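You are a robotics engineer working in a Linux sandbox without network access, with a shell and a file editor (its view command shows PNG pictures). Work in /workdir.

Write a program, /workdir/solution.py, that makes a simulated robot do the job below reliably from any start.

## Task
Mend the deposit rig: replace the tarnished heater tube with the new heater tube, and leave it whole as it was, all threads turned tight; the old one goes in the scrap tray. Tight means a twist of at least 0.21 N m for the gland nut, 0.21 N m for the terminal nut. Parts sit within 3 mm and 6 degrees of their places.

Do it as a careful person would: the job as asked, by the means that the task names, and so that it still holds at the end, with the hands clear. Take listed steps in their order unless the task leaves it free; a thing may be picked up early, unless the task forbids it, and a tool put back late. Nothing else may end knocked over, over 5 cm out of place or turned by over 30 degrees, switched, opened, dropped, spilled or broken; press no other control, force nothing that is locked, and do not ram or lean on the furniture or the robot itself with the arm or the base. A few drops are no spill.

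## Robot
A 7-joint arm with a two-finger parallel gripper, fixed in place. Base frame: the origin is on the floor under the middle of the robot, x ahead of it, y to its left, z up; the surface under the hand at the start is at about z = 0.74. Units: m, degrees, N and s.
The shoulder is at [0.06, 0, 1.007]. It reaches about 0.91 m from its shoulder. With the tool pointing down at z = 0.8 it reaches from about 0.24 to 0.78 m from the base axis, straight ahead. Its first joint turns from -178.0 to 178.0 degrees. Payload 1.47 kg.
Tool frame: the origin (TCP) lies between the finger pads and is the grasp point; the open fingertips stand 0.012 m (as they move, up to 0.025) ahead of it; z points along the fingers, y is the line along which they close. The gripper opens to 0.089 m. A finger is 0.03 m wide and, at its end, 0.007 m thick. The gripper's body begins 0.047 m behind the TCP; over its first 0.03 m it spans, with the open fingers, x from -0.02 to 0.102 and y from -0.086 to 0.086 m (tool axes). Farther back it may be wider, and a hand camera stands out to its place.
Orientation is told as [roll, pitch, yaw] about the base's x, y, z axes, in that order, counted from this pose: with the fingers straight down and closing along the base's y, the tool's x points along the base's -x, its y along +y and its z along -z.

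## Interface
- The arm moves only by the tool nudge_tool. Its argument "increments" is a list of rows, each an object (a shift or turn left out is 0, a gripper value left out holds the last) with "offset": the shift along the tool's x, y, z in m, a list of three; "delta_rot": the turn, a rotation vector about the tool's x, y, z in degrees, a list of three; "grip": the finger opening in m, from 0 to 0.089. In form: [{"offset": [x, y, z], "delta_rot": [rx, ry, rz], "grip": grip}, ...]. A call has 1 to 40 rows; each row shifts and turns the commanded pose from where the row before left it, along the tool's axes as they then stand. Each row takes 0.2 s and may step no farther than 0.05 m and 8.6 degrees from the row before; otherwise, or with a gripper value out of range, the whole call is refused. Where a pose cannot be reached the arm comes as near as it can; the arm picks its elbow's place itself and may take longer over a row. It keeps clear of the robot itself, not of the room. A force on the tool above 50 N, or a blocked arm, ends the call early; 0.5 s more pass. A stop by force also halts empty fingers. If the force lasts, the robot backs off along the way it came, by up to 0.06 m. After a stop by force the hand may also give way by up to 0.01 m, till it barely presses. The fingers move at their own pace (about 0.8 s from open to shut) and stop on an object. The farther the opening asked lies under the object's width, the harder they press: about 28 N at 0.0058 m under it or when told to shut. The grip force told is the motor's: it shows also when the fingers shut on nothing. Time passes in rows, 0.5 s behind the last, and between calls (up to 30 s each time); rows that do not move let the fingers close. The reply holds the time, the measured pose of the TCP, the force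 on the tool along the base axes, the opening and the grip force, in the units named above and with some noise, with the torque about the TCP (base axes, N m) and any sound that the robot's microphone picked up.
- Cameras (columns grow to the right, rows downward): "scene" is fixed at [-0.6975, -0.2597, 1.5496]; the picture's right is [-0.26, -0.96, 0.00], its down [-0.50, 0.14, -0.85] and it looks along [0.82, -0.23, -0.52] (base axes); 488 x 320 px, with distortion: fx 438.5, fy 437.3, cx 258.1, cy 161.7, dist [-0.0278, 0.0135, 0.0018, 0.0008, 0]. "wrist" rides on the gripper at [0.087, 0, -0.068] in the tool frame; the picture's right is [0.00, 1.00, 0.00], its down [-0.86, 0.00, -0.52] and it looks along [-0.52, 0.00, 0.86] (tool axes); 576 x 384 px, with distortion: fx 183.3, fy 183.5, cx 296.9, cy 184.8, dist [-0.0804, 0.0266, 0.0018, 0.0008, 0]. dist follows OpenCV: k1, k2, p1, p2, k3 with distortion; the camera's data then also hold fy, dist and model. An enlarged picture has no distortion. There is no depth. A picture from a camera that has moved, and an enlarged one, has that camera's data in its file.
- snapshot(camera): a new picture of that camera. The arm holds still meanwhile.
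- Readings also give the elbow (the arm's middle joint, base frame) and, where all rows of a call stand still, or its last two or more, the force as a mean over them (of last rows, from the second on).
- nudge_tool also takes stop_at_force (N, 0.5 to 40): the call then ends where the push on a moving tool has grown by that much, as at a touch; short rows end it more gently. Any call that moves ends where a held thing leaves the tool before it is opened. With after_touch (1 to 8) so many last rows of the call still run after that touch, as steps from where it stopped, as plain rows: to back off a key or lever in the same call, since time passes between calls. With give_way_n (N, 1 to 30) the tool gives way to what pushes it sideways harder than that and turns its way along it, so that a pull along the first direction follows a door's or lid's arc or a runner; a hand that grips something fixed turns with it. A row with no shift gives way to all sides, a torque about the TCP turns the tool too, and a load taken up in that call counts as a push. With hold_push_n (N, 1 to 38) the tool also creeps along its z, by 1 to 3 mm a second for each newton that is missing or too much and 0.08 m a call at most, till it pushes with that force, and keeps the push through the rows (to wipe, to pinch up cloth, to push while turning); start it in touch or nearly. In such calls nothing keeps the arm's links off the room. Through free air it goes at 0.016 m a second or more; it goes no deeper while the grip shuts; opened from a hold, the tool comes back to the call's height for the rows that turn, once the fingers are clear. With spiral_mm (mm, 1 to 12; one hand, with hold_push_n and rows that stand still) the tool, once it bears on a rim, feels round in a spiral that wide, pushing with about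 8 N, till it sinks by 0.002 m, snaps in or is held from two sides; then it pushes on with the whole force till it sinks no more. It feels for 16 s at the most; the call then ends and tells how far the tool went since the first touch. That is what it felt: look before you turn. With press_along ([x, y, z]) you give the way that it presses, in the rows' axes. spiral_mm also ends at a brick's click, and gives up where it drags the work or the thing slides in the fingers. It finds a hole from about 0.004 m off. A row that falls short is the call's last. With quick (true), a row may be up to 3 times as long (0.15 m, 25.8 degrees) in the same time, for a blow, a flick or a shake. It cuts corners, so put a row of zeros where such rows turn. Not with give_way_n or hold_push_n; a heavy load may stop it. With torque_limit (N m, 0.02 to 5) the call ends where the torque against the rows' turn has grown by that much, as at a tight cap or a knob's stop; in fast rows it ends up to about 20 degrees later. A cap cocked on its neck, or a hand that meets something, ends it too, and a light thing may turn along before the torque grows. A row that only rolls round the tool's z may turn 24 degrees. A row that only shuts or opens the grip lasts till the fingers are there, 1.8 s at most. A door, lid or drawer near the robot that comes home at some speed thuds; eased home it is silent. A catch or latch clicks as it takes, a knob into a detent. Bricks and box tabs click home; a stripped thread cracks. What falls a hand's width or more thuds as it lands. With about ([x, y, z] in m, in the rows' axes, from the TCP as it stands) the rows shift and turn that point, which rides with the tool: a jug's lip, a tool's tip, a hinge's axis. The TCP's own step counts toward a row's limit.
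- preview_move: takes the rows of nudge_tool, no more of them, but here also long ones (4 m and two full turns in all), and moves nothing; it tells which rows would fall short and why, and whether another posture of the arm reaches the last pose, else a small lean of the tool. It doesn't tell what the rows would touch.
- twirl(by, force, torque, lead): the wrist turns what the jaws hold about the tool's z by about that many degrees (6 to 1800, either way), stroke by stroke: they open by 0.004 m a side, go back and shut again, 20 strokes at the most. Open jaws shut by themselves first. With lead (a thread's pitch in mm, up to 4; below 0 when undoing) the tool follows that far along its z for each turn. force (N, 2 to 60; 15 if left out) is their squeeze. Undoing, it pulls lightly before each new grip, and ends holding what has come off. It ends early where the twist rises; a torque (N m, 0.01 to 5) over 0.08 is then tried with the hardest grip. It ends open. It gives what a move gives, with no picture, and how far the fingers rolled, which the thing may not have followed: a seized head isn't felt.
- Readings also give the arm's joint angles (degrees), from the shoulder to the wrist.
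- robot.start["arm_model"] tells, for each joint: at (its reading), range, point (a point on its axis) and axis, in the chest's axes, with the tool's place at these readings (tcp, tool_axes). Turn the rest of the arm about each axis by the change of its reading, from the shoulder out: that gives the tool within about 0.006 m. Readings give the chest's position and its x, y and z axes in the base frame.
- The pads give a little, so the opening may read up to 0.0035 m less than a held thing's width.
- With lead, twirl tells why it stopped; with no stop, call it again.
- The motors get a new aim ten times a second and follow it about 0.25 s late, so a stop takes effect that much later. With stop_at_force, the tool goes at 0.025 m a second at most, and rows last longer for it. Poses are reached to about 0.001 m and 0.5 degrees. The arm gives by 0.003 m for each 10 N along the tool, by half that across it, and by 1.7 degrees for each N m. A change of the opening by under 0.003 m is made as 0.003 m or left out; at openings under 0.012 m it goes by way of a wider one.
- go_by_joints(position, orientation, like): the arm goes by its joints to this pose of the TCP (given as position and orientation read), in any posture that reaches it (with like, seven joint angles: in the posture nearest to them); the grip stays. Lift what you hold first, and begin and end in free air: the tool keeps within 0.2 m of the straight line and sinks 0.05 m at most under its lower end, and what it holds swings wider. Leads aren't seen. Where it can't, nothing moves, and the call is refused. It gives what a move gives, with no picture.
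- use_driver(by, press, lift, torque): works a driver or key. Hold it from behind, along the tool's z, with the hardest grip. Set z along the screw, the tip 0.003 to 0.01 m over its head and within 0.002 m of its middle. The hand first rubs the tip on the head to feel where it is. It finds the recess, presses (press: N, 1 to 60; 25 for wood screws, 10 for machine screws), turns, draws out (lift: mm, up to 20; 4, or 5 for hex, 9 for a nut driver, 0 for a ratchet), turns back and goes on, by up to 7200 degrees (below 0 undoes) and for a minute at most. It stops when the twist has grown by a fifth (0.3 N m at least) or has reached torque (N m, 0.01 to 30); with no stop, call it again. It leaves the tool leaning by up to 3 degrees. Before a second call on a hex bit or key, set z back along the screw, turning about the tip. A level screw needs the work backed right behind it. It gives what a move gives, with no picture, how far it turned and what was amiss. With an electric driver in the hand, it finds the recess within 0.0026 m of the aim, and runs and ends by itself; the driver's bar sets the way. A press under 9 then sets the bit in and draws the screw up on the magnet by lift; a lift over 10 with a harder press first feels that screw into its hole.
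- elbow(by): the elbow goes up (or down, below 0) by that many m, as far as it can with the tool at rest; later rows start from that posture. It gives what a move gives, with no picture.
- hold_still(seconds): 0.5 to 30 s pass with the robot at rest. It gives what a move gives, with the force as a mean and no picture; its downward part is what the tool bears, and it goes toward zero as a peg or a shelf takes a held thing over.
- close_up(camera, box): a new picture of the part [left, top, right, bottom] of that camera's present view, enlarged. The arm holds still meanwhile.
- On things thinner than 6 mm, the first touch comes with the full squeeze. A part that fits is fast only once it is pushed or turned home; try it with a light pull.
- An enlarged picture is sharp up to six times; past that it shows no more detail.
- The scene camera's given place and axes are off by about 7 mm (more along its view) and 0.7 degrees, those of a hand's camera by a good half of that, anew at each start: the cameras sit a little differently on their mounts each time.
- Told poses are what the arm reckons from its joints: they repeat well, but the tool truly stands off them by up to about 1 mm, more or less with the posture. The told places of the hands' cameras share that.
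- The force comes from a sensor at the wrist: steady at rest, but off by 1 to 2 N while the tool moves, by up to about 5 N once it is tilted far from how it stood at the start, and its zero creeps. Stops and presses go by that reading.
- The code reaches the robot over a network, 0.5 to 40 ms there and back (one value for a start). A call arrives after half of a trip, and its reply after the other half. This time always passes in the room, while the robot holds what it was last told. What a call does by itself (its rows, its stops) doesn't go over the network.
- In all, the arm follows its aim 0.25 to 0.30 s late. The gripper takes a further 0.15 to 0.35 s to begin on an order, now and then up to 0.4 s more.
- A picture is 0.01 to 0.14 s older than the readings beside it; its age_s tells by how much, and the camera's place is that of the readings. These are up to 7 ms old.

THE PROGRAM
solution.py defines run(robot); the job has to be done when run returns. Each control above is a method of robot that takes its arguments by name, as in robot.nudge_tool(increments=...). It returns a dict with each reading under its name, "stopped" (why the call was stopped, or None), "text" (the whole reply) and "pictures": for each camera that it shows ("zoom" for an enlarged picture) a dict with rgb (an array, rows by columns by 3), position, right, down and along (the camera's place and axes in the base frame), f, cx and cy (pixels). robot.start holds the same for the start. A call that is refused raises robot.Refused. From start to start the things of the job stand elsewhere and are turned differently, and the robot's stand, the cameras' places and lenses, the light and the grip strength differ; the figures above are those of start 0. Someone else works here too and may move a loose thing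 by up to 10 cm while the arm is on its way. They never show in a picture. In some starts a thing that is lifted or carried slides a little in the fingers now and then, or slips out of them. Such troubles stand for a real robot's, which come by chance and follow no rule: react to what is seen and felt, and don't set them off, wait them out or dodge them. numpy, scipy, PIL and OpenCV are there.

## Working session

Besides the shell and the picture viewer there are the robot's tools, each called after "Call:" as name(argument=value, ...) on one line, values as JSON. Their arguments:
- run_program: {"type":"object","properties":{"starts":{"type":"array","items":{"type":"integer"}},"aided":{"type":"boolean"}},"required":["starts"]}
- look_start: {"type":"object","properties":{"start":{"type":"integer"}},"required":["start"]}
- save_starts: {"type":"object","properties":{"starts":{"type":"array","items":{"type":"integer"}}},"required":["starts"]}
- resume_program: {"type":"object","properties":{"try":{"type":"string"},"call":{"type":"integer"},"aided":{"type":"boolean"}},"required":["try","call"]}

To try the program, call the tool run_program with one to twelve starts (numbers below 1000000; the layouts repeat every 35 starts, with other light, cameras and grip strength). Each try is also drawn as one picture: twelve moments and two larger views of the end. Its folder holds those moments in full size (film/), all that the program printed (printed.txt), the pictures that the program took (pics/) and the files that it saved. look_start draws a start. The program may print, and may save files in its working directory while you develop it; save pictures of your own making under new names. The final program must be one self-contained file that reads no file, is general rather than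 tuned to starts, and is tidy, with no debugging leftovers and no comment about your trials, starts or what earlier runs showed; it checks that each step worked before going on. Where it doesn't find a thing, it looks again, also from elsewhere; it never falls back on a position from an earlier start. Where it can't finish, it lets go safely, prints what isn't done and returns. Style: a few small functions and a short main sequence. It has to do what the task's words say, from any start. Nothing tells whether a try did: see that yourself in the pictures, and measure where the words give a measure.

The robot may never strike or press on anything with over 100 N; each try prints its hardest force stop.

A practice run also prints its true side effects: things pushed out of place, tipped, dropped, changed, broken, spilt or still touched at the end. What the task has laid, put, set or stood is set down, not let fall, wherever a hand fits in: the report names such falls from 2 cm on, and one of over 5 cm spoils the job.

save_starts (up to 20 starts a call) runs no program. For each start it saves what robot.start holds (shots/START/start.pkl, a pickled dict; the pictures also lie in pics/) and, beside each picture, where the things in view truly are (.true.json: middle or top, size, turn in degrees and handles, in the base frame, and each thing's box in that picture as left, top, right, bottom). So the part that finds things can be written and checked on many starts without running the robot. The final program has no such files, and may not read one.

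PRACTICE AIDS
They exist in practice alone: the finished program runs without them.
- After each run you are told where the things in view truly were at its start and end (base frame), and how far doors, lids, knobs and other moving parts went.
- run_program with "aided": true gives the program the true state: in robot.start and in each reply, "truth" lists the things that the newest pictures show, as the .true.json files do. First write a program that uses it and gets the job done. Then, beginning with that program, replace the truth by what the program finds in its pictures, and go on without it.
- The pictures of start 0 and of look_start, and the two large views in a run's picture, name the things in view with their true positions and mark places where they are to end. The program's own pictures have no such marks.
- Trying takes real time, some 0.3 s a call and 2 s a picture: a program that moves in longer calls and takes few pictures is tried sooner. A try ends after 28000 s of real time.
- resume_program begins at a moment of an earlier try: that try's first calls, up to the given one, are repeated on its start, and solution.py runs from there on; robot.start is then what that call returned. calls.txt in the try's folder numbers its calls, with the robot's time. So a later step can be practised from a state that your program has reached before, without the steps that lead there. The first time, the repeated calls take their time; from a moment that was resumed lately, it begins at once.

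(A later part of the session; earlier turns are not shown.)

```bash
cd /workdir; cat dev/p3_job.py
```

```text
# ---------------------------------------------------------------- the things on the bench

SPAN = 0.055                                # from the bore to the post
NECK_TOP = 0.8645
RIG_TOP = 0.915                             # of the tube and the stud
HOLDER_TOP = 0.784
PLATE_TOP = 0.748
TRAY_FLOOR = 0.744
COLUMNS = (                                 # the rig's housing, post and pipes as (along, left, top, radius)
    (0, 0, 0.855, 0.012), (SPAN, 0, 0.905, 0.012), (0, 0.02, 0.83, 0.012), (0, 0.04, 0.85, 0.012),
    (-0.018, 0.04, 0.83, 0.006), (-0.03, 0.04, 0.83, 0.004))


@dataclass(eq=False)
class Part:
    name: str
    shape: object
    tint: object
    size: tuple                             # length, width, height
    waist: float                            # where the fingers take it, above its foot
    hold: float                             # height of the TCP above its foot, for a grip on the rig
    seat: float                             # height of its foot in the whole rig
    rest: float                             # ... and at most, when it has only been put on
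    pitch: float = 0.0                      # of its thread, in mm
    park: float = -0.1                      # how far to the left of the rig it is best laid aside
    home: object = None                     # where its foot belongs
    place: object = None                    # where its foot was last seen or left
    axes: object = None

    def middle(self):
        return self.place + self.axes[:, 2] * self.size[2] / 2

    def across(self, way):
        """Its size along a direction."""
        return self.size[2 if abs(self.axes[:, 2] @ way) > 0.7 else 1]

    def raised(self):
        """Whether it is on the rig or in the holder."""
        return self.middle()[2] > 0.8

    def seated(self):
        return self.raised() and abs(self.place[2] - self.seat) < 0.0025

    def on_thread(self):
        return self.pitch and self.raised() and self.place[2] < self.rest + 0.003

    def lying(self, spot, axes):
        """A copy of it that lies on that spot with these axes."""
        middle = spot + replace(self, axes=axes).across(UP) / 2 * UP
        return replace(self, place=middle - axes[:, 2] * self.size[2] / 2, axes=axes)

    def ways_to_lie(self, spot):
        """The poses in which it may come to rest on that spot."""
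        if self.shape is BAR:
            ways = [turn('z', yaw) for yaw in range(0, 180, 3)] + [turn('xz', (90, yaw)) for yaw in range(0, 360, 3)]
        elif self.shape is TUBE:
            ways = [turn('yz', (90, yaw)) for yaw in range(0, 180, 2)]
        else:
            ways = [LEVEL, turn('y', 180)] + [turn('yz', (90, yaw)) for yaw in range(0, 360, 10)]
        return [(self.lying(spot, axes).place, axes) for axes in ways]

    def balls(self):
        """The room that it takes, as a row of balls (x, y, z, radius)."""
        length, width, height = self.size
        way = self.axes[:, 0] * (length - width) + self.axes[:, 2] * max(0, height - width)
        return np.array([(*(self.middle() + way * k), width / 2) for k in np.linspace(-0.5, 0.5, 17)])


def rectangle(length, width):
    return [(x, y) for x in np.linspace(-length / 2, length / 2, 23) for y in np.linspace(-width / 2, width / 2, 11)
            if abs(x) > 0.49 * length or abs(y) > 0.49 * width]


def room_round(part, obstacles):
    """The least gap between a part and the obstacles, as seen from above."""
    own, others = part.balls().T[:, :, None], np.vstack(obstacles).T[:, None]
    return np.min(apart(own, others) - own[3] - others[3])


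def awkwardness(tcp, axes, width, obstacles):
    """0 where the hand, open round something that wide, keeps clear of all else and the arm gets there with ease."""
    finger = width / 2 + 0.015
    boxes = [((-0.016, -finger, -0.02), (0.016, finger, FINGERTIPS)),                   # fingers
             ((-0.02, -finger - 0.03, -0.05), (0.02, finger + 0.03, -0.005)),           # knuckles
             ((-0.04, -0.065, -0.09), (0.11, 0.065, -0.047)),                           # body and camera
             ((-0.05, -0.06, -0.35), (0.11, 0.06, -0.09))]                              # wrist
    low, high = np.array(boxes).transpose(1, 0, 2)[:, :, None]
    gaps = [0.012 - overreach(tcp + 0.04 * UP, axes), apart(tcp - 0.25 * axes[:, 2], SHOULDER) - 0.22]
    for balls in obstacles:
        local = (balls[:, :3] - tcp) @ axes
        gaps.append(np.min(np.linalg.norm(local - np.clip(local, low, high), axis=2) - balls[:, 3]))
    wound_up = max(0, abs(wrap(camera_side(axes) - bearing(tcp))) - 130)
    return 2 * wound_up + sum(8000 * max(0, 0.012 - gap) + 100000 * max(0, 0.002 - gap) for gap in gaps)


class Bench:
    """What is known of the rig and the things round it."""

    def __init__(self):
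        self.nut = Part('terminal nut', NUT, RED, (0.028, 0.028, 0.017), 0.012, 0.028, 0.900, 0.911, 1.25, 0.0)
        self.bar = Part('bus bar', BAR, COPPER, (0.134, 0.022, 0.010), 0.005, 0.0265, 0.890, 0.894, 0, -0.25)
        self.gland = Part('gland nut', GLAND, BRASS, (0.030, 0.030, 0.025), 0.012, 0.033, 0.855, 0.864, 1.5)
        self.bush = Part('insulator bush', BUSH, TEAL, (0.015, 0.015, 0.017), 0.012, 0.0345, 0.857, 0.862)
        self.old = Part('tarnished tube', TUBE, None, (0.006, 0.006, 0.161), 0.143, 0.146, 0.754, 0.775)
        self.new = Part('new tube', TUBE, None, (0.006, 0.006, 0.161), 0.143, 0.146, 0.754, 0.775)
        self.parts = [self.nut, self.bar, self.gland, self.bush, self.old, self.new]
        self.bore = self.yaw = self.tray = self.holder = None

    def set_rig(self, post, bore):
        self.bore, self.yaw = at_height(bore, TABLE), heading(post - bore)
        for part in self.parts:
            part.home = at_height(post if part in (self.nut, self.bar) else bore, part.seat)

    def at(self, along, left, z=TABLE):
        """A point told from the bore: along the bar towards the post, and to the left of that."""
        return at_height(self.bore + turn('z', self.yaw) @ [along, left, 0], z)

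    def within(self, point, along, left):
        """Whether a point lies in that range along the bar, and no farther than `left` to either side."""
        u, v, _ = (point - self.bore) @ turn('z', self.yaw)
        return along[0] < u < along[1] and abs(v) < left

    def side_for(self, lean):
        """The camera's side at which a hand with that lean gets at the rig."""
        return self.yaw if abs(lean) < 40 else bearing(self.bore) + 145 + 90 * np.sign(lean)

    def sockets(self):
        return [self.holder.place + self.holder.axes @ [along, 0, 0.004] for along in (-0.024, 0.024)]

    def socket_near(self, point):
        return min(self.sockets(), key=lambda socket: apart(socket, point))

    def over_tray(self, point):
        return (np.abs((point - self.tray.place) @ self.tray.axes)[:2] < (0.107, 0.047)).all()

    def on_floor(self, point):
        """The spot under a point: on the rig's base plate, in the tray or on the table."""
        if self.within(point, (-0.04, 0.1), 0.05):
            return at_height(point, PLATE_TOP)
        return at_height(point, TRAY_FLOOR if self.over_tray(point) else TABLE)

    def obstacles(self, but):
        """All that is in the way, but for one part, each thing as an array of balls (x, y, z, radius)."""
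        tray, holder = self.tray, self.holder
        things = [
            [(*self.at(along, left, z), radius) for z in np.arange(0.75, 0.91, 0.006)
             for along, left, top, radius in COLUMNS if z < top],
            [(*self.at(x + 0.03, y, PLATE_TOP - 0.005), 0.003) for x, y in rectangle(0.134, 0.094)],
            [(*(tray.place + tray.axes @ [x, y, 0.018]), 0.004) for x, y in rectangle(0.214, 0.094)],
            [(*(holder.place + holder.axes @ [x, y, z]), 0.008) for x, y in rectangle(0.08, 0.044)
             for z in (0.008, 0.022, 0.036)],
            [(*self.at(0.39, left, 0.83), 0.12) for left in np.arange(-0.3, 0.31, 0.05)]]      # the leaflet
        return [np.array(thing) for thing in things] + [part.balls() for part in self.parts if part is not but]


# ---------------------------------------------------------------- the hand and what it holds

Plan = namedtuple('Plan', 'cost part tcp axes ready')


def upright_lean(top):
    """The hand's lean at which a held part stands upright, if its top points that way in the tool's frame."""
    return np.degrees(np.arctan2(-top[0], -top[2]))


class Hand:
    """Takes, carries and lets go of parts.

    `offset` and `attitude` are the held part's pose in the tool's frame. `setting` is how the tool has to stand
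    to set it down on the table, or None for a tube that can only go back in the holder.
    """

    def __init__(self, arm, camera):
        self.arm, self.camera = arm, camera
        self.part = self.offset = self.attitude = self.width = self.setting = None

    def reach_for(self, part, tcp, axes):
        """Lowers the open fingers round a part."""
        self.arm.grip(part.across(axes[:, 1]) + 0.016)
        self.arm.travel(tcp + 0.04 * UP, axes)
        if not self.arm.go(tcp, step=0.01, touch=5) and self.arm.tcp[2] > tcp[2] + 0.007:
            raise Trouble(f'the fingers met something at the {part.name}')

    def take(self, part, tcp, axes, setting):
        self.reach_for(part, tcp, axes)
        self.arm.grip(0.0)
        self.note(part, setting)

    def note(self, part, setting):
        """Notes how a part sits in the fingers that have closed on it."""
        tool = self.arm.axes
        self.part, self.width, self.setting = part, part.across(tool[:, 1]), setting
        top = tool.T @ part.axes[:, 2]
        self.attitude = turn('x', -90 * np.sign(top[1])) if abs(top[1]) > 0.7 else turn('y', upright_lean(top) + 180)
        middle = tool.T @ (part.middle() - self.arm.tcp) * [1, 0, 1]
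        self.offset = middle - self.attitude[:, 2] * part.size[2] / 2
        self.make_sure()

    def holds(self):
        if self.part is None:
            return False
        return -0.003 < self.arm.width - self.width < (0.0015 if self.part.shape is BAR else 0.01)

    def make_sure(self):
        if not self.holds():
            raise Trouble(f'the {self.part.name} is not in the fingers')

    def pose(self):
        return self.arm.tcp + self.arm.axes @ self.offset, self.arm.axes @ self.attitude

    def lean(self):
        return upright_lean(self.attitude[:, 2])

    def measure(self):
        """Looks how the held part sits in the fingers now; a tube is seen end-on, so it is taken as it was gripped."""
        part, pads = self.part, np.array([0, 0, 0.015])
        if part.shape is TUBE:
            return
        view = self.camera.look(part.shape, [self.pose()], 0.012)
        tool = view.tool
        poses = [(view.tcp + tool @ (pads + turn('y', tilt) @ (self.offset - pads)),
                  tool @ turn('y', tilt) @ self.attitude) for tilt in range(-15, 16, 3)]
        fit = search(view, part.shape, poses, 0.014, tool.T[[0, 2]])
        fit = refine(view, part.shape, fit, (4, 1, 4, 0.3, 3, 0.3), tool, part.waist)
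        log('      hold', view.n, part.name, fit.score, 'was', self.offset * 1000, 'is', tool.T @ (fit.place - view.tcp) * 1000, 'z', tool.T @ fit.axes[:, 2], fit.place, true(part.name))  # DEV
        if fit.score < SEEN:
            raise Trouble(f'the {part.name} is not seen in the fingers')
        self.offset, self.attitude = tool.T @ (fit.place - view.tcp), tool.T @ fit.axes

    def laying(self, spot, side):
        """The plan to set the held part down on that spot, with the camera on that side."""
        axes = turn('z', side) @ self.setting
        part = self.part.lying(spot, axes @ self.attitude)
        return Plan(0, part, part.place - axes @ self.offset, axes, False)

    def bring(self, foot, axes, **how):
        self.arm.go(foot - axes @ self.offset, axes, **how)
        self.make_sure()

    def lift(self, height):
        """Draws the held part straight up until its foot is that high; one that is caught is left where it is."""
        rise = height - self.pose()[0][2]
        if rise > 0 and not self.arm.go(self.arm.aim + rise * UP, step=0.01, touch=15):
            name = self.part.name
            self.let_go()
            raise Trouble(f'the {name} does not come up')

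    def carry(self, foot, axes):
        hanging = max(0.025, *(-(pose @ self.offset)[2] for pose in (axes, self.arm.aim_axes)))
        self.arm.travel(foot - axes @ self.offset, axes, RIG_TOP + 0.018 + hanging)

    def lower(self, foot, axes):
        """Lowers the held part until it, or a finger, bears on something."""
        self.bring(foot - 0.012 * UP, axes, step=0.003, touch=3)
        log('      lowered', self.part.name, self.pose()[0])  # DEV

    def let_go(self):
        part, self.part = self.part, None
        part.place, part.axes = self.pose()
        self.arm.grip(self.arm.width + 0.012)
        self.arm.go(self.arm.aim + 0.04 * UP, step=0.02)
        self.arm.untwist()


def bite(lean, height):
    """How far towards the camera from the middle of its tip a leaning finger meets something of that height."""
    slope, tip = np.tan(np.radians(abs(lean))) + 1e-6, 0.03 * np.cos(np.radians(lean))
    return np.sign(lean) * max(0, tip + height * slope - height / slope) / 2


def grip_sides(part):
    """The camera's sides at which the fingers can close on a part that lies about."""
    if part.shape is BAR:
        return heading(part.axes[:, 0]) + np.array([0, 180])
    if abs(part.axes[2, 2]) > 0.7:
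        return np.arange(0, 360, 15)
    return heading(part.axes[:, 2]) + np.arange(0, 360, 180 if part.shape is TUBE else 30)


def grips(part, floor, for_rig):
    """The ways to take a part that lies on that floor. A ready one lets it be put on the rig without a regrip."""
    top = part.axes[:, 2]
    shifts = np.linspace(-1, 1, 7) * max(0.0105, max(part.size) / 2 - 0.012)
    gap = -0.001 if part.shape is TUBE else 0.0045 if part.shape is BUSH and top[2] > 0.7 else 0.0015
    for side, lean, shift in product(grip_sides(part), (0, 8, 17, -17, 30, -30, -45), shifts):
        axes, way = hand(side, lean), towards(side)
        if part.shape is TUBE and shift * (top @ way) < 0:
            part = part.lying(floor, part.axes @ turn('y', 180))
            top = part.axes[:, 2]
        off_waist = abs(shift - (part.waist - part.size[2] / 2) * (top @ way))
        on_rig = upright_lean(axes.T @ top)
        ready = for_rig and abs(top @ axes[:, 1]) < 0.1 and abs(on_rig) < 76 and off_waist < 0.024
        if ready:
            cost = abs(lean) + on_rig / 10 + 2000 * off_waist
        elif top[2] < -0.7:
            cost = 150 + abs(lean - 8) + 2000 * abs(shift - 0.007)
        else:
            cost = 150 + abs(lean) + 500 * abs(shift) + 60 * abs((top @ way) * (top @ axes[:, 1]))
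        back = bite(lean, part.across(UP) / 2 - gap) if not ready or abs(lean) > 20 else 0
        tips = at_height(part.middle() + (shift - back) * way, floor[2] + gap + 0.015 * abs(axes[2, 0]))
< truncated lines 303-393 >
...en', part.name, fit and fit.place, true(part.name))  # DEV
        if fit:
            part.place, part.axes = fit.place, fit.axes
        return fit

    def on_rig(self, part):
        """Looks whether a part is on the rig, seated or higher up."""
        shape, highest = (TUBE_TOP, 0.8) if part.shape is TUBE else (part.shape, RIG_TOP + 0.002)
        leeway = (0.5, 0.5, 2, 0, 0, 2) if part.shape is BAR else (2, 2, 2, 0, 0, 0)
        for low, high in ((part.seat - 0.003, part.rest + 0.002), (part.rest, highest)):
            self.arm.travel(at_height(part.home, max(0.95, high + part.size[2] + 0.03)), hand(self.bench.yaw))
            poses = [(at_height(part.home, z), turn('z', self.bench.yaw)) for z in np.arange(low, high, 0.002)]
            fit = self.sight(part, shape, poses, 0.003, leeway)
            if fit:
                return fit
        return None

    def near(self, part, point, side):
        """Looks whether a part lies near that point, any way up; twice if it is off the middle of the search."""
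        self.arm.travel(at_height(point, TRAVEL), hand(self.bench.yaw + side))
        for _ in range(2):
            fit = self.sight(part, part.shape, part.ways_to_lie(self.bench.on_floor(point)), 0.02, (3, 3, 1, 1, 1, 5))
            if not fit or apart(part.middle(), point) < 0.012:
                break
            point = part.middle()
        return fit

    def which_end(self, part):
        """Looks into an end of a nut that lies on its side, to tell its top from its foot."""
        outwards = np.sign(part.axes[:, 2] @ towards(bearing(part.place))) or 1
        side, spot = heading(outwards * part.axes[:, 2]), self.bench.on_floor(part.middle())
        self.arm.travel(at_height(spot + 0.08 * towards(side), TRAVEL), hand(side))
        poses = [(part.lying(spot, axes).place, axes) for axes in (part.axes, part.axes @ turn('y', 180))]
        self.sight(part, part.shape, poses, 0.004, (3, 3, 1, 1, 1, 5))

    def hints(self, part, spot, side):
        """Looks over the bench round that spot for what might be the part."""
        bench = self.bench
        self.arm.travel(at_height(spot, 1.0), hand(bench.yaw + side))
        view = self.camera.overview()
        if part.shape is TUBE:
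            hints = [hint for hint in view.streaks(TABLE + 0.003, part.size[2])
                     if part is bench.old or apart(hint, bench.old.middle()) > 0.03]
        else:
            hints = view.patches(part.tint, TABLE + 0.01, part.size[0] * part.size[1])
        hints = [hint for hint in hints if apart(hint, spot) < 0.3 and bench.within(hint, (-0.32, 0.22), 0.6)]
        log('   hints', view.n, np.array(hints[:4]), true(part.name))  # DEV
        return hints[:4]

    def sightings(self, part):
        """Looks for a part where it was last known to be, then on the rig, then all over the bench."""
        last = part.middle()
        if not part.raised():
            yield self.near(part, last, -90 if part.shape is TUBE else 0)
        yield self.on_rig(part)
        spots = [self.bench.at(*spot) for spot in ((-0.14, -0.1), (0.03, -0.3), (-0.08, 0.22), (0.08, 0))]
        for spot, side in product([last] + spots, (-90, 90)):
            for hint in self.hints(part, spot, side):
                yield self.near(part, hint, side)

    def part(self, part):
        """Finds a part that may have been moved or may have fallen."""
        best = Fit(0, part.place, part.axes)
        for fit in filter(None, self.sightings(part)):
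            best = max(best, fit, key=lambda fit: fit.score)
            if best.score > (CLEAR if part.tint else CLEAR + 0.08):
                break
        _, part.place, part.axes = best
        if not best.score:
            raise Trouble(f'the {part.name} was not found')
        if part.pitch and abs(part.axes[2, 2]) < 0.7:
            self.which_end(part)


# ---------------------------------------------------------------- the job

class Job:
    def __init__(self, robot):
        self.arm = Arm(robot)
        self.camera = HandCamera(self.arm)
        self.bench = Bench()
        self.hand = Hand(self.arm, self.camera)
        self.find = Finder(self.arm, self.camera, self.bench)
        self.tried = []

    def easiest(self, plans, obstacles):
        """The plan with the most room for the hand, and if possible one that has not been tried before."""
        def cost(plan):
            tried = sum(apart(plan.tcp, old.tcp) < 0.006 and np.abs(plan.axes - old.axes).max() < 0.2
                        for old in self.tried)
            swing = abs(wrap(camera_side(plan.axes) - self.bench.yaw))
            return (plan.cost + 100 * tried + swing / 20
                    + awkwardness(plan.tcp, plan.axes, plan.part.across(plan.axes[:, 1]), obstacles))
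        plan = min(plans, key=cost)
        log('      plan', round(cost(plan)), round(plan.cost), 'uv', np.round((plan.tcp - self.bench.bore) @ turn('z', self.bench.yaw), 3)[:2], 'side', round(wrap(camera_side(plan.axes) - self.bench.yaw)), 'lean', round(np.degrees(np.arcsin(-plan.axes[2, 0]))), 'top', round(plan.part.axes[2, 2]), 'ready' * int(plan.ready))  # DEV
        self.tried.append(plan)
        return plan

    # ------------------------------------------------------------ taking and setting down

    def unscrew(self, part):
        self.hand.reach_for(part, part.place + part.hold * UP, hand(self.bench.yaw))
        if 'come off' not in self.arm.twirl(by=-600, lead=-part.pitch):
            raise Trouble(f'the {part.name} has not come off its thread')
        part.place = at_height(part.place, self.arm.tcp[2] - part.hold)
        self.hand.note(part, hand(0))

    def tighten(self, part):
        if not (self.find.on_rig(part) and part.on_thread()):
            raise Trouble(f'the {part.name} is not on its thread')
        self.hand.reach_for(part, at_height(part.home, part.place[2] + part.hold), hand(self.bench.yaw))
        if 'torque asked for' not in self.arm.twirl(by=600, lead=part.pitch, torque=0.3):
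            raise Trouble(f'the {part.name} has not come tight')

    def take_from_rig(self, part):
        if part.on_thread():
            self.unscrew(part)
        elif part.shape is TUBE:
            axes = hand(self.bench.side_for(60), 60)
            self.hand.take(part, part.place + part.waist * UP - 0.018 * axes[:, 2], axes, hand(0, -30))
        else:
            self.hand.take(part, part.place + part.hold * UP, hand(self.bench.yaw), hand(0))
        self.hand.lift(RIG_TOP + 0.015)

    def take_from_holder(self, tube):
        """Takes the tube, which may lean in its socket, with the hand as upright as the arm's reach allows."""
        top, socket = tube.place + tube.size[2] * UP, self.bench.socket_near(tube.place)
        if apart(top, socket) > 0.002:
            tube.place, tube.axes = socket, Rotation.from_rotvec(np.cross(UP, top - socket) / tube.size[2]).as_matrix()
        tcp = tube.place + tube.hold * tube.axes[:, 2]
        leans = [hand(bearing(tcp), lean) for lean in range(0, -31, -3)]
        self.hand.take(tube, tcp, min(leans, key=lambda axes: max(0, overreach(tcp + 0.055 * UP, axes))), None)
        self.hand.lift(HOLDER_TOP + 0.012)

    def take_from_table(self, part):
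        """Takes a part that lies about, and tells whether it can go on the rig as it is held."""
        bench = self.bench
        obstacles = bench.obstacles(part)
        for_rig = part is not bench.old and (part.shape is not TUBE or room_round(part, obstacles) > 0.004)
        plan = self.easiest(grips(part, bench.on_floor(part.middle()), for_rig), obstacles)
        part.place, part.axes = plan.part.place, plan.part.axes
        self.hand.take(part, plan.tcp, plan.axes, setting_for(part, plan.axes))
        self.hand.lift(self.hand.pose()[0][2] + 0.02)
        return plan.ready

    def set_down(self):
        """Sets the held part on a free spot of the table."""
        bench, held = self.bench, self.hand
        obstacles, now, plans = bench.obstacles(held.part), camera_side(self.arm.aim_axes), []
        for along, left, swing in product((-0.14, -0.2), np.arange(-0.38, 0.25, 0.035), range(-135, 181, 45)):
            plan = held.laying(bench.at(along, left), now + swing)
            cramped = max(0, 0.04 - room_round(plan.part, obstacles))
            wound_up = max(0, abs(self.arm.roll_after(plan.tcp, swing)) - 150)
            far = 100 * apart(plan.tcp, bench.at(-0.1, held.part.park))
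            plans.append(plan._replace(cost=far + abs(swing) / 10 + 10000 * cramped + 10 * wound_up))
        plan = self.easiest(plans, obstacles)
        held.carry(plan.part.place + 0.035 * UP, plan.axes)
        held.lower(plan.part.place, plan.axes)
        held.let_go()

    def fetch(self, part):
        """Ends with the part in the hand, ready to be put on; one that lies badly is first laid out better."""
        for _ in range(6):
            if part.raised():
                return self.take_from_rig(part)
            if self.take_from_table(part):
                return
            self.set_down()
            self.find.part(part)
        raise Trouble(f'the {part.name} could not be taken upright')

    def put_on(self, mouth, seat):
        """Lowers the held part past the mouth, where it enters, towards its seat, and leaves it where it rests."""
        held, part = self.hand, self.hand.part
        side = self.bench.side_for(held.lean())
        held.carry(mouth + 0.018 * UP, hand(side, held.lean()))
        held.measure()
        axes = hand(side, held.lean())
        held.bring(mouth + 0.004 * UP, axes)
        entered = min(part.rest + 0.015 * abs(axes[2, 0]), mouth[2] - 0.003)
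        for again in range(5):
            if again:
                self.arm.feel()
            foot = held.pose()[0]
            held.lower(seat if foot[2] < mouth[2] - 0.005 else at_height(foot, seat[2]), axes)
            if held.pose()[0][2] < entered:
                return held.let_go()
        raise Trouble(f'the {part.name} does not go on')

    def lay_in_tray(self):
        bench, held = self.bench, self.hand
        self.find.tray(held.setting)
        plan = held.laying(at_height(bench.tray.place, TRAY_FLOOR), heading(bench.tray.axes[:, 0]))
        for height in (0.1, 0.035):
            held.bring(plan.part.place + height * UP, plan.axes)
        held.lower(plan.part.place, plan.axes)
        held.let_go()

    def in_tray(self, tube):
        """Looks for the tube, and tells whether both its ends lie in the tray."""
        self.find.part(tube)
        if tube.raised():
            return False
        self.find.tray()
        return all(self.bench.over_tray(tube.middle() + k * tube.axes[:, 2]) for k in (-0.078, 0.078))

    def free_hand(self):
        """Puts away what is still held after a mishap, or notes that it is lost, and brings the hand up."""
        arm, bench, held = self.arm, self.bench, self.hand
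        arm.rest()
        self.camera.overview()  # DEV
        if held.holds():
            held.lift(RIG_TOP + 0.015 if bench.within(arm.tcp, (-0.04, 0.1), 0.04) else held.pose()[0][2] + 0.005)
            arm.untwist()
            if held.setting is None:
                socket = bench.socket_near(SHOULDER)
                self.put_on(at_height(socket, HOLDER_TOP), socket)
            else:
                self.set_down()
        elif held.part:
            fallen = held.part.lying(bench.on_floor(arm.tcp), turn('y', 90))
            held.part.place, held.part.axes, held.part = fallen.place, fallen.axes, None
        arm.grip(min(arm.width + 0.016, 0.06))
        arm.go(at_height(arm.aim, max(arm.aim[2], TRAVEL)))
        arm.untwist()

    # ------------------------------------------------------------ the steps

    def survey(self):
        if self.bench.bore is None:
            self.find.rig()
        self.find.tray()
        if not self.find.holder():
            raise Trouble('the new tube was not found')

    def take_off(self, part):
        bench = self.bench
        self.find.part(part)
        if part.pitch and part.seated():
            part.home = at_height(part.place, part.seat)
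            bench.set_rig(bench.nut.home, bench.gland.home)
        if part.raised():
            self.take_from_rig(part)
            self.set_down()

    def scrap_old_tube(self):
        tube = self.bench.old
        if not self.in_tray(tube):
            (self.take_from_rig if tube.raised() else self.take_from_table)(tube)
            self.lay_in_tray()
            if not self.in_tray(tube):
                raise Trouble('the tarnished tube is not in the tray')

    def fit_new_tube(self):
        tube = self.bench.new
        if self.find.holder():
            self.take_from_holder(tube)
        else:
            self.find.part(tube)
            if tube.seated():
                return
            self.fetch(tube)
        self.put_on(at_height(tube.home, NECK_TOP), tube.home)
        if not (self.find.on_rig(tube) and tube.seated()):
            raise Trouble('the new tube is not seated')

    def put_back(self, part):
        self.find.part(part)
        if not part.seated():
            self.fetch(part)
            self.put_on(at_height(self.bench.new.place if part is self.bench.bush else part.home, RIG_TOP), part.home)
        if part.pitch:
            self.tighten(part)
        if not (self.find.on_rig(part) and part.seated()):
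            raise Trouble(f'the {part.name} is not seated')


def steps(job):
    bench = job.bench
    parts = [bench.nut, bench.bar, bench.gland, bench.bush]
    return ([('find the rig, the tray and the new tube', job.survey)]
            + [(f'take off the {part.name}', partial(job.take_off, part)) for part in parts]
            + [('put the tarnished tube in the scrap tray', job.scrap_old_tube), ('fit the new tube', job.fit_new_tube)]
            + [(f'put back the {part.name}', partial(job.put_back, part)) for part in reversed(parts)]
            + [('check that the tarnished tube is still in the tray', job.scrap_old_tube)])


def attempt(job, step):
    """Tries a step a few times; True once it has worked."""
    job.tried.clear()
    for again in range(TRIES):
        try:
            if again:
                job.free_hand()
            step()
            return True
        except (Trouble, job.arm.robot.Refused) as trouble:
            print(f'Mishap: {trouble}.')
            log('TROUBLE', trouble)  # DEV
        finally:  # DEV
            dump()  # DEV
    return False


def run(robot):
    robot = Counted(robot)  # DEV
    job = Job(robot)
    first = resume(job)  # DEV
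    todo = steps(job)
    for done, (name, step) in enumerate(todo):
        if done < first: continue  # DEV
        save(job, done, name)  # DEV
        if not attempt(job, step):
            print('Not done:', '; '.join(name for name, _ in todo[done:]))
            break
    else:
        print('The rig is mended.')
    if not attempt(job, job.free_hand):
        print('Not done: bring the hand clear')
```

```bash
cd /workdir; sed -n 300,396p dev/p3_job.py; cat dev/x_tip.py dev/x_drop.py; cat dev/brief.sh; cat dev/build.py
```

```text
            cost = 150 + abs(lean) + 500 * abs(shift) + 60 * abs((top @ way) * (top @ axes[:, 1]))
        back = bite(lean, part.across(UP) / 2 - gap) if not ready or abs(lean) > 20 else 0
        tips = at_height(part.middle() + (shift - back) * way, floor[2] + gap + 0.015 * abs(axes[2, 0]))
        yield Plan(cost, part, tips - FINGERTIPS * axes[:, 2], axes, ready)


def setting_for(part, axes):
    """How the tool is to stand to set a part down: as it took it, or so that one on its head or edge topples."""
    if part.axes[2, 2] < -0.7:
        return hand(0, -62)
    if part.shape is BAR and part.axes[2, 2] < 0.7:
        return hand(0) @ turn('x', 35)
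    return turn('z', -camera_side(axes)) @ axes


# ---------------------------------------------------------------- finding things

class Finder:
    """Looks for things with the hand camera and notes them on the bench."""

    def __init__(self, arm, camera, bench):
        self.arm, self.camera, self.bench = arm, camera, bench

    def rig_candidates(self):
        """Where the post may stand, and the rig's yaw: first by the start's pictures, then by looking round."""
        guesses = [g for picture in self.arm.robot.start['pictures'].values() for g in rig_guesses(View(picture))]
        spots = [place for score, place, _ in sorted(guesses, key=lambda g: -g[0]) if score > 3]
        for spot in spots + [SHOULDER + 0.55 * towards(side) for side in (0, -45, 45, -90, 90)]:
            self.arm.unfold(at_height(spot - 0.1 * towards(bearing(spot)), 1.1))
            for score, place, yaw in rig_guesses(self.camera.overview()):
                log('rig guess', score, place, yaw)  # DEV
                if score > 2:
                    yield at_height(place, self.bench.nut.seat), yaw

    def rig(self):
        for post, yaw in self.rig_candidates():
            self.arm.go(at_height(post, 1.04), hand(bearing(post)))
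            poses = [(post + rise * UP, LEVEL) for rise in (-0.008, 0, 0.008)]
            nut = self.camera.sight(NUT, poses, 0.03, RED, (15, 15, 15, 0, 0, 0))
            if nut:
                return self.measure_rig(at_height(nut.place, post[2]), yaw)
        raise Trouble('the rig was not found')

    def measure_rig(self, post, yaw):
        """Calibrates the camera on the terminal nut, and takes the rig's place and yaw from nut and bar."""
        arm, camera, bench = self.arm, self.camera, self.bench
        views = []
        for side, z in ((0, 1.02), (-100, 1.02), (-100, 0.95), (0, 0.95), (100, 0.95), (100, 1.02)):
            arm.go(at_height(post, z), hand(bearing(post) + side))
            views.append(camera.look(NUT, [(post, LEVEL)], 0.02))
        post = camera.calibrate(views, NUT, post)
        poses = [(at_height(post, bench.bar.seat), turn('z', yaw + k)) for k in range(-30, 31, 2)]
        bar = camera.sight(BAR, poses, 0.002, COPPER)
        if not bar:
            raise Trouble('the bus bar was not found')
        bench.set_rig(post, post - SPAN * bar.axes[:, 0])
        for part in bench.parts:
            part.place, part.axes = part.home, bar.axes

    def tray(self, setting=hand(0)):
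        """Looks for the tray near where it was or should be, and then farther round."""
        bench = self.bench
        _, place, axes = bench.tray or (0, bench.at(0.04, -0.25), turn('z', bench.yaw - 90))
        for along, left, reach, spread in ((0, -0.15, 0.01, 3), (0, -0.15, 0.12, 45), (-0.08, -0.22, 0.12, 90)):
            self.arm.travel(bench.at(along, left, 1.0), turn('z', bench.yaw - 90) @ setting)
            poses = [(place, turn('z', k) @ axes) for k in range(-spread, spread + 1, 3)]
            tray = self.camera.sight(TRAY, poses, reach)
            log('tray', true('scrap tray'))  # DEV
            if tray and tray.score > CLEAR:
                bench.tray = tray
                return
        raise Trouble('the scrap tray was not found')

    def holder(self):
        """Finds the holder, and tells whether the new tube stands in it."""
        bench = self.bench
        for along, left in ((0.02, 0.14), (-0.1, 0.25), (0.1, 0.25)):
            self.arm.travel(bench.at(along, left, 1.04), hand(bench.yaw), 1.04)
            for patch in self.camera.overview().patches(BLUE, TABLE + 0.03, 0.008):
                if apart(patch, bench.at(0.05, 0.15)) > 0.3:
                    continue
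                self.arm.go(at_height(patch, TRAVEL), hand(bearing(patch)))
                poses = [(at_height(patch, TABLE), turn('z', yaw)) for yaw in range(0, 180, 4)]
                holder = self.camera.sight(HOLDER, poses, 0.025, BLUE)
                log('holder', patch, true('heater tube holder'))  # DEV
                if holder:
                    bench.holder = holder
                    return self.sight(bench.new, TUBE_TOP, [(socket, LEVEL) for socket in bench.sockets()], 0.006)
        raise Trouble('the holder was not found')

    def sight(self, part, shape, poses, reach, leeway=(2, 2, 0, 0, 0, 0)):
        """Looks for a part near these poses, and notes where it is."""
        fit = self.camera.sight(shape, poses, reach, part.tint, leeway)
        log('   seen', part.name, fit and fit.place, true(part.name))  # DEV
        if fit:
            part.place, part.axes = fit.place, fit.axes
        return fit


# ---- tip-over / which-end test (dev harness)
import random
def run(robot):
    robot = Counted(robot); job = Job(robot); b = job.bench
    for done, (name, step) in enumerate(steps(job)[:4]):
        save(job, done, name); attempt(job, step)
    def once(part):
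        job.find.part(part)
        job.take_from_table(part)
        if abs(part.axes[2, 2]) > 0.7: job.hand.setting = hand(0, -62)
        job.arm.go(at_height(job.arm.aim, 0.99))
        job.arm.go(job.arm.aim, turn('z', wrap(b.yaw + random.uniform(-120, 120) - camera_side(job.arm.aim_axes))) @ job.arm.aim_axes)
        part.park = random.uniform(-0.3, 0.1)
        job.set_down()
        known = part.axes[:, 2].copy(); 
        job.find.near(part, part.middle(), 0); first = part.axes[:, 2].copy()
        if abs(first[2]) < .7: job.find.which_end(part)
        log('END', part.name, 'first', known @ first, 'second', known @ part.axes[:, 2], 'side', round(wrap(heading(known) - b.yaw)))
    for k in range(8):
        save(job, 20 + k, 'tip'); attempt(job, partial(once, b.nut if k % 4 == 3 else b.gland))


# ---- forced drops (dev harness)
import random
P_DROP = 0.5
_run, _attempt = run, attempt
ARMED = {'rows': None, 'job': None}
def _nudge(self, **kw):
    job = ARMED['job']
    rows = kw['increments']
    if job and ARMED['rows'] is not None and job.hand.part is not None and 'offset' in rows[0] and kw.get('stop_at_force') in (None, 15):
        k = ARMED['rows']
        if k < len(rows):
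            ARMED['rows'] = None
            rows = [dict(r) for r in rows[:k + 2]]
            rows[k]['grip'] = job.hand.part.size[1] + 0.010
            self.calls += 2
            self.r.nudge_tool(increments=rows)
            job.arm.restart(self.r.nudge_tool(increments=[{'grip': 0.0}]))
            u = (job.arm.tcp - job.bench.bore) @ turn('z', job.bench.yaw)
            log('DROP', job.hand.part.name, 'at uv', u[:2], 'z', job.arm.tcp[2])
            raise Trouble('forced drop')
        ARMED['rows'] = k - len(rows)
    self.calls += 1
    return self.r.nudge_tool(**kw)
Counted.nudge_tool = _nudge
def attempt(job, step):
    ARMED['job'] = job
    ARMED['rows'] = random.randint(2, 45) if random.random() < P_DROP else None
    return _attempt(job, step)
def run(robot):
    random.seed(int(sum(robot.start['joint angles']) * 1000 + robot.start['pictures']['wrist']['rgb'].sum()) + SEED)
    _run(robot)
SEED = 0
#!/bin/bash
# brief.sh RUN [start] : short story of each try
for d in /workdir/runs/$1_start${2:-*}; do echo "######## $d"; grep -E '^(=====|TROUBLE|DROP|      plan|      lowered)' $d/log.txt | sed -E 's/===== ([0-9]+) .* call ([0-9]+) t (.*)/=\1(c\2 t\3)/; s/^ +//; s/TROUBLE forced drop//; s/lowered [a-z ]+\[[^,]*,[^,]*, ([0-9.]+)\]/low \1/; s/awkward/awk/' | tr '\n' ';' | sed 's/;=/\n=/g; s/;;/;/g' | grep -E 'DROP|TROUBLE'; tail -1 $d/printed.txt; done
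import sys,re
mode=sys.argv[1] if len(sys.argv)>1 else 'dev'
src=''.join(open(f'/workdir/dev/{n}.py').read() for n in ('p1_motion','p2_vision','p3_job'))
if mode=='final':
    src=''.join(l for l in src.splitlines(True) if not l.rstrip().endswith('# DEV'))
for extra in sys.argv[2:]: src+=open(extra).read()
open('/workdir/solution.py','w').write(src)
```

```bash
cd /workdir; cat dev/p2_vision.py
```

```text
# ---------------------------------------------------------------- shapes
# A shape maps the eye's place in the thing's own frame to the points and tangents of the edges seen from there.

def ring(radius, centre):
    angle = np.linspace(0, 2 * np.pi, int(24 + 3000 * radius), endpoint=False)
    cos, sin = np.cos(angle), np.sin(angle)
    return np.c_[cos, sin, 0 * cos] * radius + centre, np.c_[-sin, cos, 0 * cos]


def line(start, end, spacing):
    start, way = np.array(start, float), np.subtract(end, start)
    length = np.linalg.norm(way)
    along = np.linspace(0, 1, int(4 + length / spacing))[:, None]
    return start + along * way, np.tile(way / length, (len(along), 1))


def joined(edges):
    return tuple(np.vstack(part) for part in zip(*edges))


def turned(profile, rings, walls):
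    """A turned part. In mm: profile and rings as (height, radius), walls as (from, to, radius)."""
    heights, radii = np.array(profile).T / 1000
    circles = [ring(radius, height * UP) for height, radius in np.array(rings) / 1000]

    def shape(eye):
        sides = []
        for low, high, radius in np.array(walls) / 1000:
            graze = np.degrees(np.arccos(radius / max(radius, np.hypot(*eye[:2]))))
            for rim in (radius * towards(heading(eye) + graze), radius * towards(heading(eye) - graze)):
                sides.append(line(rim + low * UP, rim + high * UP, 0.0025))
        points, tangents = joined(circles + sides)
        sight = (eye - points) / np.linalg.norm(eye - points, axis=1, keepdims=True)
        probe = points[:, None] + sight[:, None] * np.geomspace(0.001, 0.05, 20)[:, None]
        solid = np.interp(probe[..., 2], heights, radii, left=0, right=0) - 0.0002
        seen = (np.hypot(probe[..., 0], probe[..., 1]) >= solid).all(axis=1)
        return points[seen], tangents[seen]
    return shape


def block(length, width, height, corner, holes=(), solid=True):
    """The top of a block with round corners and its near lower edges. In mm: holes as (along, height, radius)."""
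    length, width, height, corner = np.array([length, width, height, corner]) / 1000

    def shape(eye):
        edges = [ring(radius / 1000, [along / 1000, 0, z / 1000]) for along, z, radius in holes]
        for angle, out, half in ((0, length, width), (90, width, length), (180, length, width), (270, width, length)):
            middle, run = towards(angle) * out / 2, towards(angle + 90) * (half / 2 - corner)
            near = solid and (eye - middle) @ towards(angle) > 0.01
            for z in (height, 0) if near else (height,):
                edges.append(line(middle - run + z * UP, middle + run + z * UP, length / 30))
        return joined(edges)
    return shape


def tube_shape(lowest):
    """A heater tube, thick at its ends, as far as it stands out above `lowest` mm."""
    rings = [(0, 2.2), (1, 3), (48, 3), (113, 3), (160, 3), (161, 2.2)]
    walls = [(2, 46, 3), (52, 109, 1.95), (115, 159, 3)]
    return turned([(0, 2.2), (1, 3), (48, 3), (50, 1.95), (111, 1.95), (113, 3), (160, 3), (161, 2.2)],
                  [r for r in rings if r[0] > lowest and r[0] not in (48, 113)],
                  [(max(low, lowest), high, radius) for low, high, radius in walls if high > lowest])


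NUT = turned([(0, 9.8), (3.2, 9.8), (3.3, 14.3), (16, 14.2), (17, 13.1)],
             [(17, 4.3), (17, 13.1), (16, 14.15), (3.3, 14.4), (0, 9.8), (0, 4.3)], [(4, 15, 14.45)])
GLAND = turned([(0, 14.2), (1.2, 15.3), (23.8, 15.2), (25, 14.1)],
               [(25, 4.1), (25, 14.1), (23.8, 15.15), (1.2, 15.45), (0, 14.2), (0, 8)], [(2, 23, 15.45)])
BUSH = turned([(0, 4.7), (0.8, 5.4), (7.6, 5.4), (7.7, 7.5), (16.7, 7.5), (17, 7.25)],
              [(17, 7.18), (17, 4.43), (7.7, 7.52), (0.8, 5.38), (0, 3.3)], [(8.5, 16, 7.48), (1.5, 7, 5.38)])
TUBE = tube_shape(-1)
TUBE_TOP = tube_shape(124)
BAR = block(134.8, 22.4, 10, 4, [(along, *rim) for along in (-55, 0, 55) for rim in ((10, 5.4), (9, 4.3))])
HOLDER = block(96, 60, 44, 5, [(-24, 44, 4), (24, 44, 4)])
TRAY = block(218, 98, 22, 14, solid=False)


# ---------------------------------------------------------------- pictures

Fit = namedtuple('Fit', 'score place axes')
SEEN = 0.45                                 # an outline with this score has probably been seen
CLEAR = 0.6                                 # ... and with this score surely
GRID = 0.002


def tinted(rgb, tint):
    """How much each pixel has that tint, given as a box in (log red/green, log green/blue)."""
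    red, green, blue = np.log(cv2.GaussianBlur(rgb.astype(np.float32), (0, 0), 0.7) + 8).transpose(2, 0, 1)
    (a0, a1), (b0, b1) = tint
    a, b = red - green, green - blue
    return np.clip(np.minimum.reduce([a - a0, a1 - a, b - b0, b1 - b]) / 0.1 + 0.5, 0, 1)


RED = ((0.45, 3.0), (-0.45, 0.3))
COPPER = ((0.22, 1.1), (0.3, 2.0))
BRASS = ((-0.15, 0.28), (0.38, 2.0))
TEAL = ((-3.0, -0.55), (-0.22, 0.25))
BLUE = ((-2.0, -0.2), (-2.0, -0.45))


class View:
    """A picture and the place that it was taken from."""

    def __init__(self, picture, eye=None, axes=None):
        self.rgb = picture['rgb']
        self.eye = np.array(picture['position']) if eye is None else eye
        self.axes = told_axes(picture) if axes is None else axes
        self.focus = np.array([picture['f'], picture.get('fy', picture['f'])])
        self.centre = np.array([picture['cx'], picture['cy']])
        self.dist = picture.get('dist')
        fine, coarse = (cv2.GaussianBlur(self.rgb.astype(np.float32), (0, 0), blur) for blur in (1.0, 5.0))
        self.slopes = [cv2.Sobel(fine, -1, dx, 1 - dx, scale=1 / 8) / (coarse + 25) for dx in (1, 0)]

    def project(self, points):
        local = (points - self.eye) @ self.axes
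        flat = local[..., :2] / np.maximum(local[..., 2:], 1e-3)
        if self.dist is not None:
            square = np.minimum((flat ** 2).sum(axis=-1, keepdims=True), 9)
            flat = flat * (1 + self.dist[0] * square + self.dist[1] * square ** 2)
        return flat * self.focus + self.centre

    def scale(self, point):
        """Pixels to the metre at that point."""
        return self.focus[0] / ((point - self.eye) @ self.axes[:, 2])

    def outline(self, shape, place, axes):
        """The shape's edge points, their pixels and the edges' normals in the picture."""
        points, tangents = shape(axes.T @ (self.eye - place))
        pixels = self.project(place + points @ axes.T)
        run = self.project(place + (points + 1e-4 * tangents) @ axes.T) - pixels
        run /= np.linalg.norm(run, axis=1, keepdims=True) + 1e-12
        return points, pixels, np.c_[-run[:, 1], run[:, 0]]

    def edginess(self, pixels, normals):
        """From 0 to 1: how clearly edges run through these pixels."""
        dx, dy = (sample(slope, pixels) for slope in self.slopes)
        nx, ny = normals[..., :1].astype(np.float32), normals[..., 1:].astype(np.float32)
        step = np.linalg.norm(dx * nx + dy * ny, axis=-1) - 0.5 * np.linalg.norm(dx * ny - dy * nx, axis=-1)
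        step = np.maximum(step, 0)
        return step / (step + 0.03)

    def score(self, shape, place, axes):
        return float(self.edginess(*self.outline(shape, place, axes)[1:]).mean())

    def share(self, tint, shape, fit):
        """How much of a fitted shape has that tint."""
        pixels = self.outline(shape, fit.place, fit.axes)[1]
        inside = [pixels + (np.roll(pixels, len(pixels) // k, axis=0) - pixels) * 0.3 for k in (2, 3, 5)]
        return float(sample(tinted(self.rgb, tint), np.array(inside)).mean())

    def floor_plan(self, z):
        """A grid of level points at that height round the eye, and their colours."""
        steps = np.arange(-0.45, 0.45, GRID)
        grid = np.stack(np.meshgrid(steps, steps, [0.0]), axis=-1)[:, :, 0] + at_height(self.eye, z)
        return grid, sample(self.rgb, self.project(grid))

    def patches(self, tint, z, area):
        """Where patches of that tint lie, taken to be at height z, the likeliest for that area first."""
        grid, plan = self.floor_plan(z)
        _, labels, stats, _ = cv2.connectedComponentsWithStats((tinted(plan, tint) > 0.5).astype(np.uint8))
        misfit = np.abs(np.log(stats[:, cv2.CC_STAT_AREA] * GRID ** 2 / area))
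        return [grid[labels == k].mean(axis=0) for k in np.argsort(misfit) if k and misfit[k] < 1.6]

    def streaks(self, z, length):
        """The middles of thin straight things of that length, the clearest first."""
        grid, plan = self.floor_plan(z)
        ground = cv2.medianBlur(plan, 11).astype(np.float32)
        thin = np.minimum(np.abs(plan - ground).sum(axis=2) / (0.2 * ground.sum(axis=2) + 10), 1)
        x, y = np.mgrid[-55:56, -55:56][::-1] * GRID
        scores = np.zeros_like(thin)
        for angle in np.radians(range(0, 180, 2)):
            along, across = np.abs([x * np.cos(angle) + y * np.sin(angle), y * np.cos(angle) - x * np.sin(angle)])
            body = (along < length / 2) & (across < 0.002)
            beyond = (np.abs(along - length / 2 - 0.015) < 0.01) & (across < 0.002)
            beside = (along < length / 2) & (np.abs(across - 0.012) < 0.002)
            kernel = body / body.sum() - 0.7 * beyond / beyond.sum() - 0.7 * beside / beside.sum()
            scores = np.maximum(scores, cv2.filter2D(thin, -1, kernel))
        peaks = (scores > 0.25) & (scores == cv2.dilate(scores, np.ones((21, 21))))
        log('      streaks', [(round(float(s), 2), np.round(p[:2], 3).tolist()) for s, p in sorted(zip(scores[peaks], grid[peaks]), key=lambda k: -k[0])[:6]])  # DEV
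        return grid[peaks][np.argsort(-scores[peaks])]


def told_axes(picture):
    return Rotation.from_matrix(np.column_stack([picture[k] for k in ('right', 'down', 'along')])).as_matrix()


def sample(image, pixels):
    rows = pixels.reshape(-1, pixels.shape[-2], 2).astype(np.float32)
    return cv2.remap(image, rows, None, cv2.INTER_LINEAR).reshape(pixels.shape[:-1] + image.shape[2:])


def search(view, shape, poses, reach, plane=LEVEL[:2]):
    """The best match of a shape, over the given poses (place, axes) and over shifts in a plane."""
    scale = view.scale(poses[0][0])
    while True:
        steps = np.linspace(-reach, reach, int(np.clip(reach * scale, 13, 101)) | 1)
        shifts = np.stack(np.meshgrid(steps, steps), axis=-1).reshape(-1, 2) @ plane
        fits = []
        for place, axes in poses:
            points, _, normals = view.outline(shape, place, axes)
            scores = view.edginess(view.project(place + points @ axes.T + shifts[:, None]), normals).mean(axis=1)
            fits.append(Fit(float(scores.max()), place + shifts[scores.argmax()], axes))
        fits.sort(key=lambda fit: -fit.score)
        poses, reach = [fit[1:] for fit in fits[:8]], 1.5 * (steps[1] - steps[0])
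        if reach * scale < 1.5:
            return fits[0]


def nearest_edges(view, shape, place, axes, window):
    """For each point of a shape's outline: the point, the nearest edge's pixel, its normal and its strength."""
    points, pixels, normals = view.outline(shape, place, axes)
    offsets = np.arange(-window, window + 0.1, 0.25)
    across = view.edginess(pixels[:, None] + normals[:, None] * offsets[:, None], normals[:, None])
    peaks = np.where((across >= np.roll(across, 1, 1)) & (across > np.roll(across, -1, 1)), across, 0)
    peaks[:, [0, -1]] = 0
    pick = (peaks * np.exp(-0.5 * (offsets / window) ** 2)).argmax(axis=1)
    return points, pixels + normals * offsets[pick, None], normals, peaks[np.arange(len(pick)), pick]


def refine(view, shape, fit, leeway, frame=LEVEL, pivot=0.0):
    """Draws a fit onto the picture's edges.

    `leeway` is how far it may be off along (mm) and about (degrees) the frame's axes, 0 where it is known. It turns
    about the point of its own z at `pivot`.
    """
    def pose(x):
        x = x * leeway
        axes = Rotation.from_rotvec(frame @ x[3:], degrees=True).as_matrix() @ fit.axes
        return fit.place + frame @ x[:3] / 1000 + pivot * (fit.axes - axes)[:, 2], axes

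    def misfit(x, points, pixels, normals, weights):
        place, axes = pose(x)
        return np.r_[x, weights * ((view.project(place + points @ axes.T) - pixels) * normals).sum(axis=1)]

    x = np.zeros(6)
    for window in (6, 4, 3, 2, 2):
        edges = nearest_edges(view, shape, *pose(x), window)
        x = least_squares(misfit, x, args=edges, loss='soft_l1', f_scale=0.7, max_nfev=15).x
    note(view, shape, fit.place, fit.axes, *pose(x))  # DEV
    return Fit(view.score(shape, *pose(x)), *pose(x))


class HandCamera:
    """Takes enlarged pictures, and corrects them for how the camera sits on its mount."""
    PLACE = np.array([0.0865, 0.0, -0.068])
    AXES = Rotation.from_matrix([[0, -0.856, -0.517], [1, 0, 0], [0, -0.517, 0.856]]).as_matrix()

    def __init__(self, arm):
        self.arm = arm
        if 'wrist' not in arm.robot.start.get('pictures', {}): arm.robot.start['pictures'] = arm.robot.r.snapshot(camera='wrist')['pictures']  # DEV
        self.whole = View(arm.robot.start['pictures']['wrist'])
        self.error = np.zeros(6)

    def pose(self, tcp, axes, error):
        return (tcp + axes @ (self.AXES.T @ self.PLACE + error[:3]),
                axes @ Rotation.from_rotvec(error[3:]).as_matrix())

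    def view(self, picture):
        view = View(picture, *self.pose(self.arm.tcp, told_axes(picture), self.error))
        view.tcp, view.told = self.arm.tcp, told_axes(picture)
        view.tool = view.told @ self.AXES.T
        keep(view)  # DEV
        return view

    def overview(self):
        self.arm.rest()
        return self.view(self.arm.robot.snapshot(camera='wrist')['pictures']['wrist'])

    def look(self, shape, poses, margin):
        """An enlarged picture that takes in a shape in all these poses, with that much room round it."""
        self.arm.rest()
        whole = self.whole
        whole.eye, whole.axes = self.pose(self.arm.tcp, self.arm.axes @ self.AXES, self.error)
        size = np.array(whole.rgb.shape[1::-1])
        points = np.vstack([place + whole.outline(shape, place, axes)[0] @ axes.T for place, axes in poses])
        pixels = np.vstack([whole.project(points + k * margin * way) for way in whole.axes.T[:2] for k in (-1, 1)])
        low, high = np.clip([pixels.min(axis=0), pixels.max(axis=0)], 0, size)
        half = size / 2 * np.clip(((high - low) / size).max(), 1 / 6, 0.9)
        middle = np.clip((low + high) / 2, half, size - half)
        reply = self.arm.robot.close_up(camera='wrist', box=[int(k) for k in (*(middle - half), *(middle + half))])
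        TRUTH.update({t['name']: t for t in reply.get('truth') or []})  # DEV
        return self.view(reply['pictures']['zoom'])

    def sight(self, shape, poses, reach, tint=None, leeway=(2, 2, 0, 0, 0, 3)):
        """Measures a thing that is within `reach` of one of these poses; None if it is not there."""
        view = self.look(shape, poses, reach + 0.003)
        fit = refine(view, shape, search(view, shape, poses, reach), leeway)
        log('      sight', view.n, fit.score, tint and view.share(tint, shape, fit), fit.place, 'z', fit.axes[:, 2], 'yaw', heading(fit.axes[:, 0]))  # DEV
        return fit if fit.score > SEEN and (not tint or view.share(tint, shape, fit) > 0.3) else None

    def calibrate(self, views, shape, place):
        """Finds the mount's error from views of one fixed thing of known height, and returns where that stands."""
        poses = [(place + rise * UP, LEVEL) for rise in np.arange(-0.014, 0.015, 0.002)]
        fits = [refine(view, shape, search(view, shape, poses, 0.028), (15, 15, 15, 1, 1, 0)) for view in views]
        seen = [(view, view.axes.T @ (fit.place - view.eye)) for view, fit in zip(views, fits) if fit.score > CLEAR]

        def misfit(x):
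            cameras = [(*self.pose(view.tcp, view.told, x[:6]), local) for view, local in seen]
            gaps = [eye + axes @ local - at_height(x[6:], place[2]) for eye, axes, local in cameras]
            return np.r_[np.ravel(gaps) / 0.0004, x[:3] / 0.004, x[3:6] / 0.007]

        best = least_squares(misfit, np.r_[self.error, place[:2]], x_scale=1e-3, loss='soft_l1')
        log('calibrate', best.x * 1000, [round(f.score, 2) for f in fits], np.round(best.fun[:-6] * 0.4, 1))  # DEV
        if len(seen) < len(views) - 1 or np.abs(best.fun).max() > 4:
            raise Trouble('the views of the rig disagree')
        self.error = best.x[:6]
        return at_height(best.x[6:], place[2])


def rig_guesses(view):
    """Where the post may stand and how the rig is turned, by the colours of nuts, bar and post: the best first."""
    red, copper, brass = (cv2.dilate(tinted(view.rgb, tint), np.ones((2, 2))) for tint in (RED, COPPER, BRASS))
    steps = np.arange(-0.85, 0.85, 0.004)
    grid = np.stack(np.meshgrid(steps, steps, [0.0]), axis=-1)[:, :, 0]
    places = grid[(sample(red, view.project(grid + 0.91 * UP)) > 0.5) & (np.linalg.norm(grid, axis=2) < 0.9)]
    guesses = []
    for place in places:
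        yaws = bearing(place) + np.arange(-75, 76, 5)
        ways = np.array([towards(yaw) for yaw in yaws])[:, None]

        def share(image, spots):
            along, z = np.array(spots).T[:, :, None]
            return sample(image, view.project(place + ways * along + z * UP)).mean(axis=1)

        scores = (share(red, [(0, 0.905), (0, 0.915), (0.008, 0.912), (-0.008, 0.912)])
                  + share(copper, [(k, 0.897) for k in (-0.06, -0.042, -0.028, 0.028, 0.042, 0.06)]) * 2
                  + share(copper, [(0, z) for z in (0.8, 0.82, 0.84, 0.86)])
                  + share(brass, [(-0.055, 0.86), (-0.055, 0.87)]))
        guesses.append((scores.max(), at_height(place, TABLE), yaws[scores.argmax()]))
    best = []
    for guess in sorted(guesses, key=lambda g: -g[0]):
        if all(apart(guess[1], other[1]) > 0.05 for other in best):
            best.append(guess)
    return best[:3]
```

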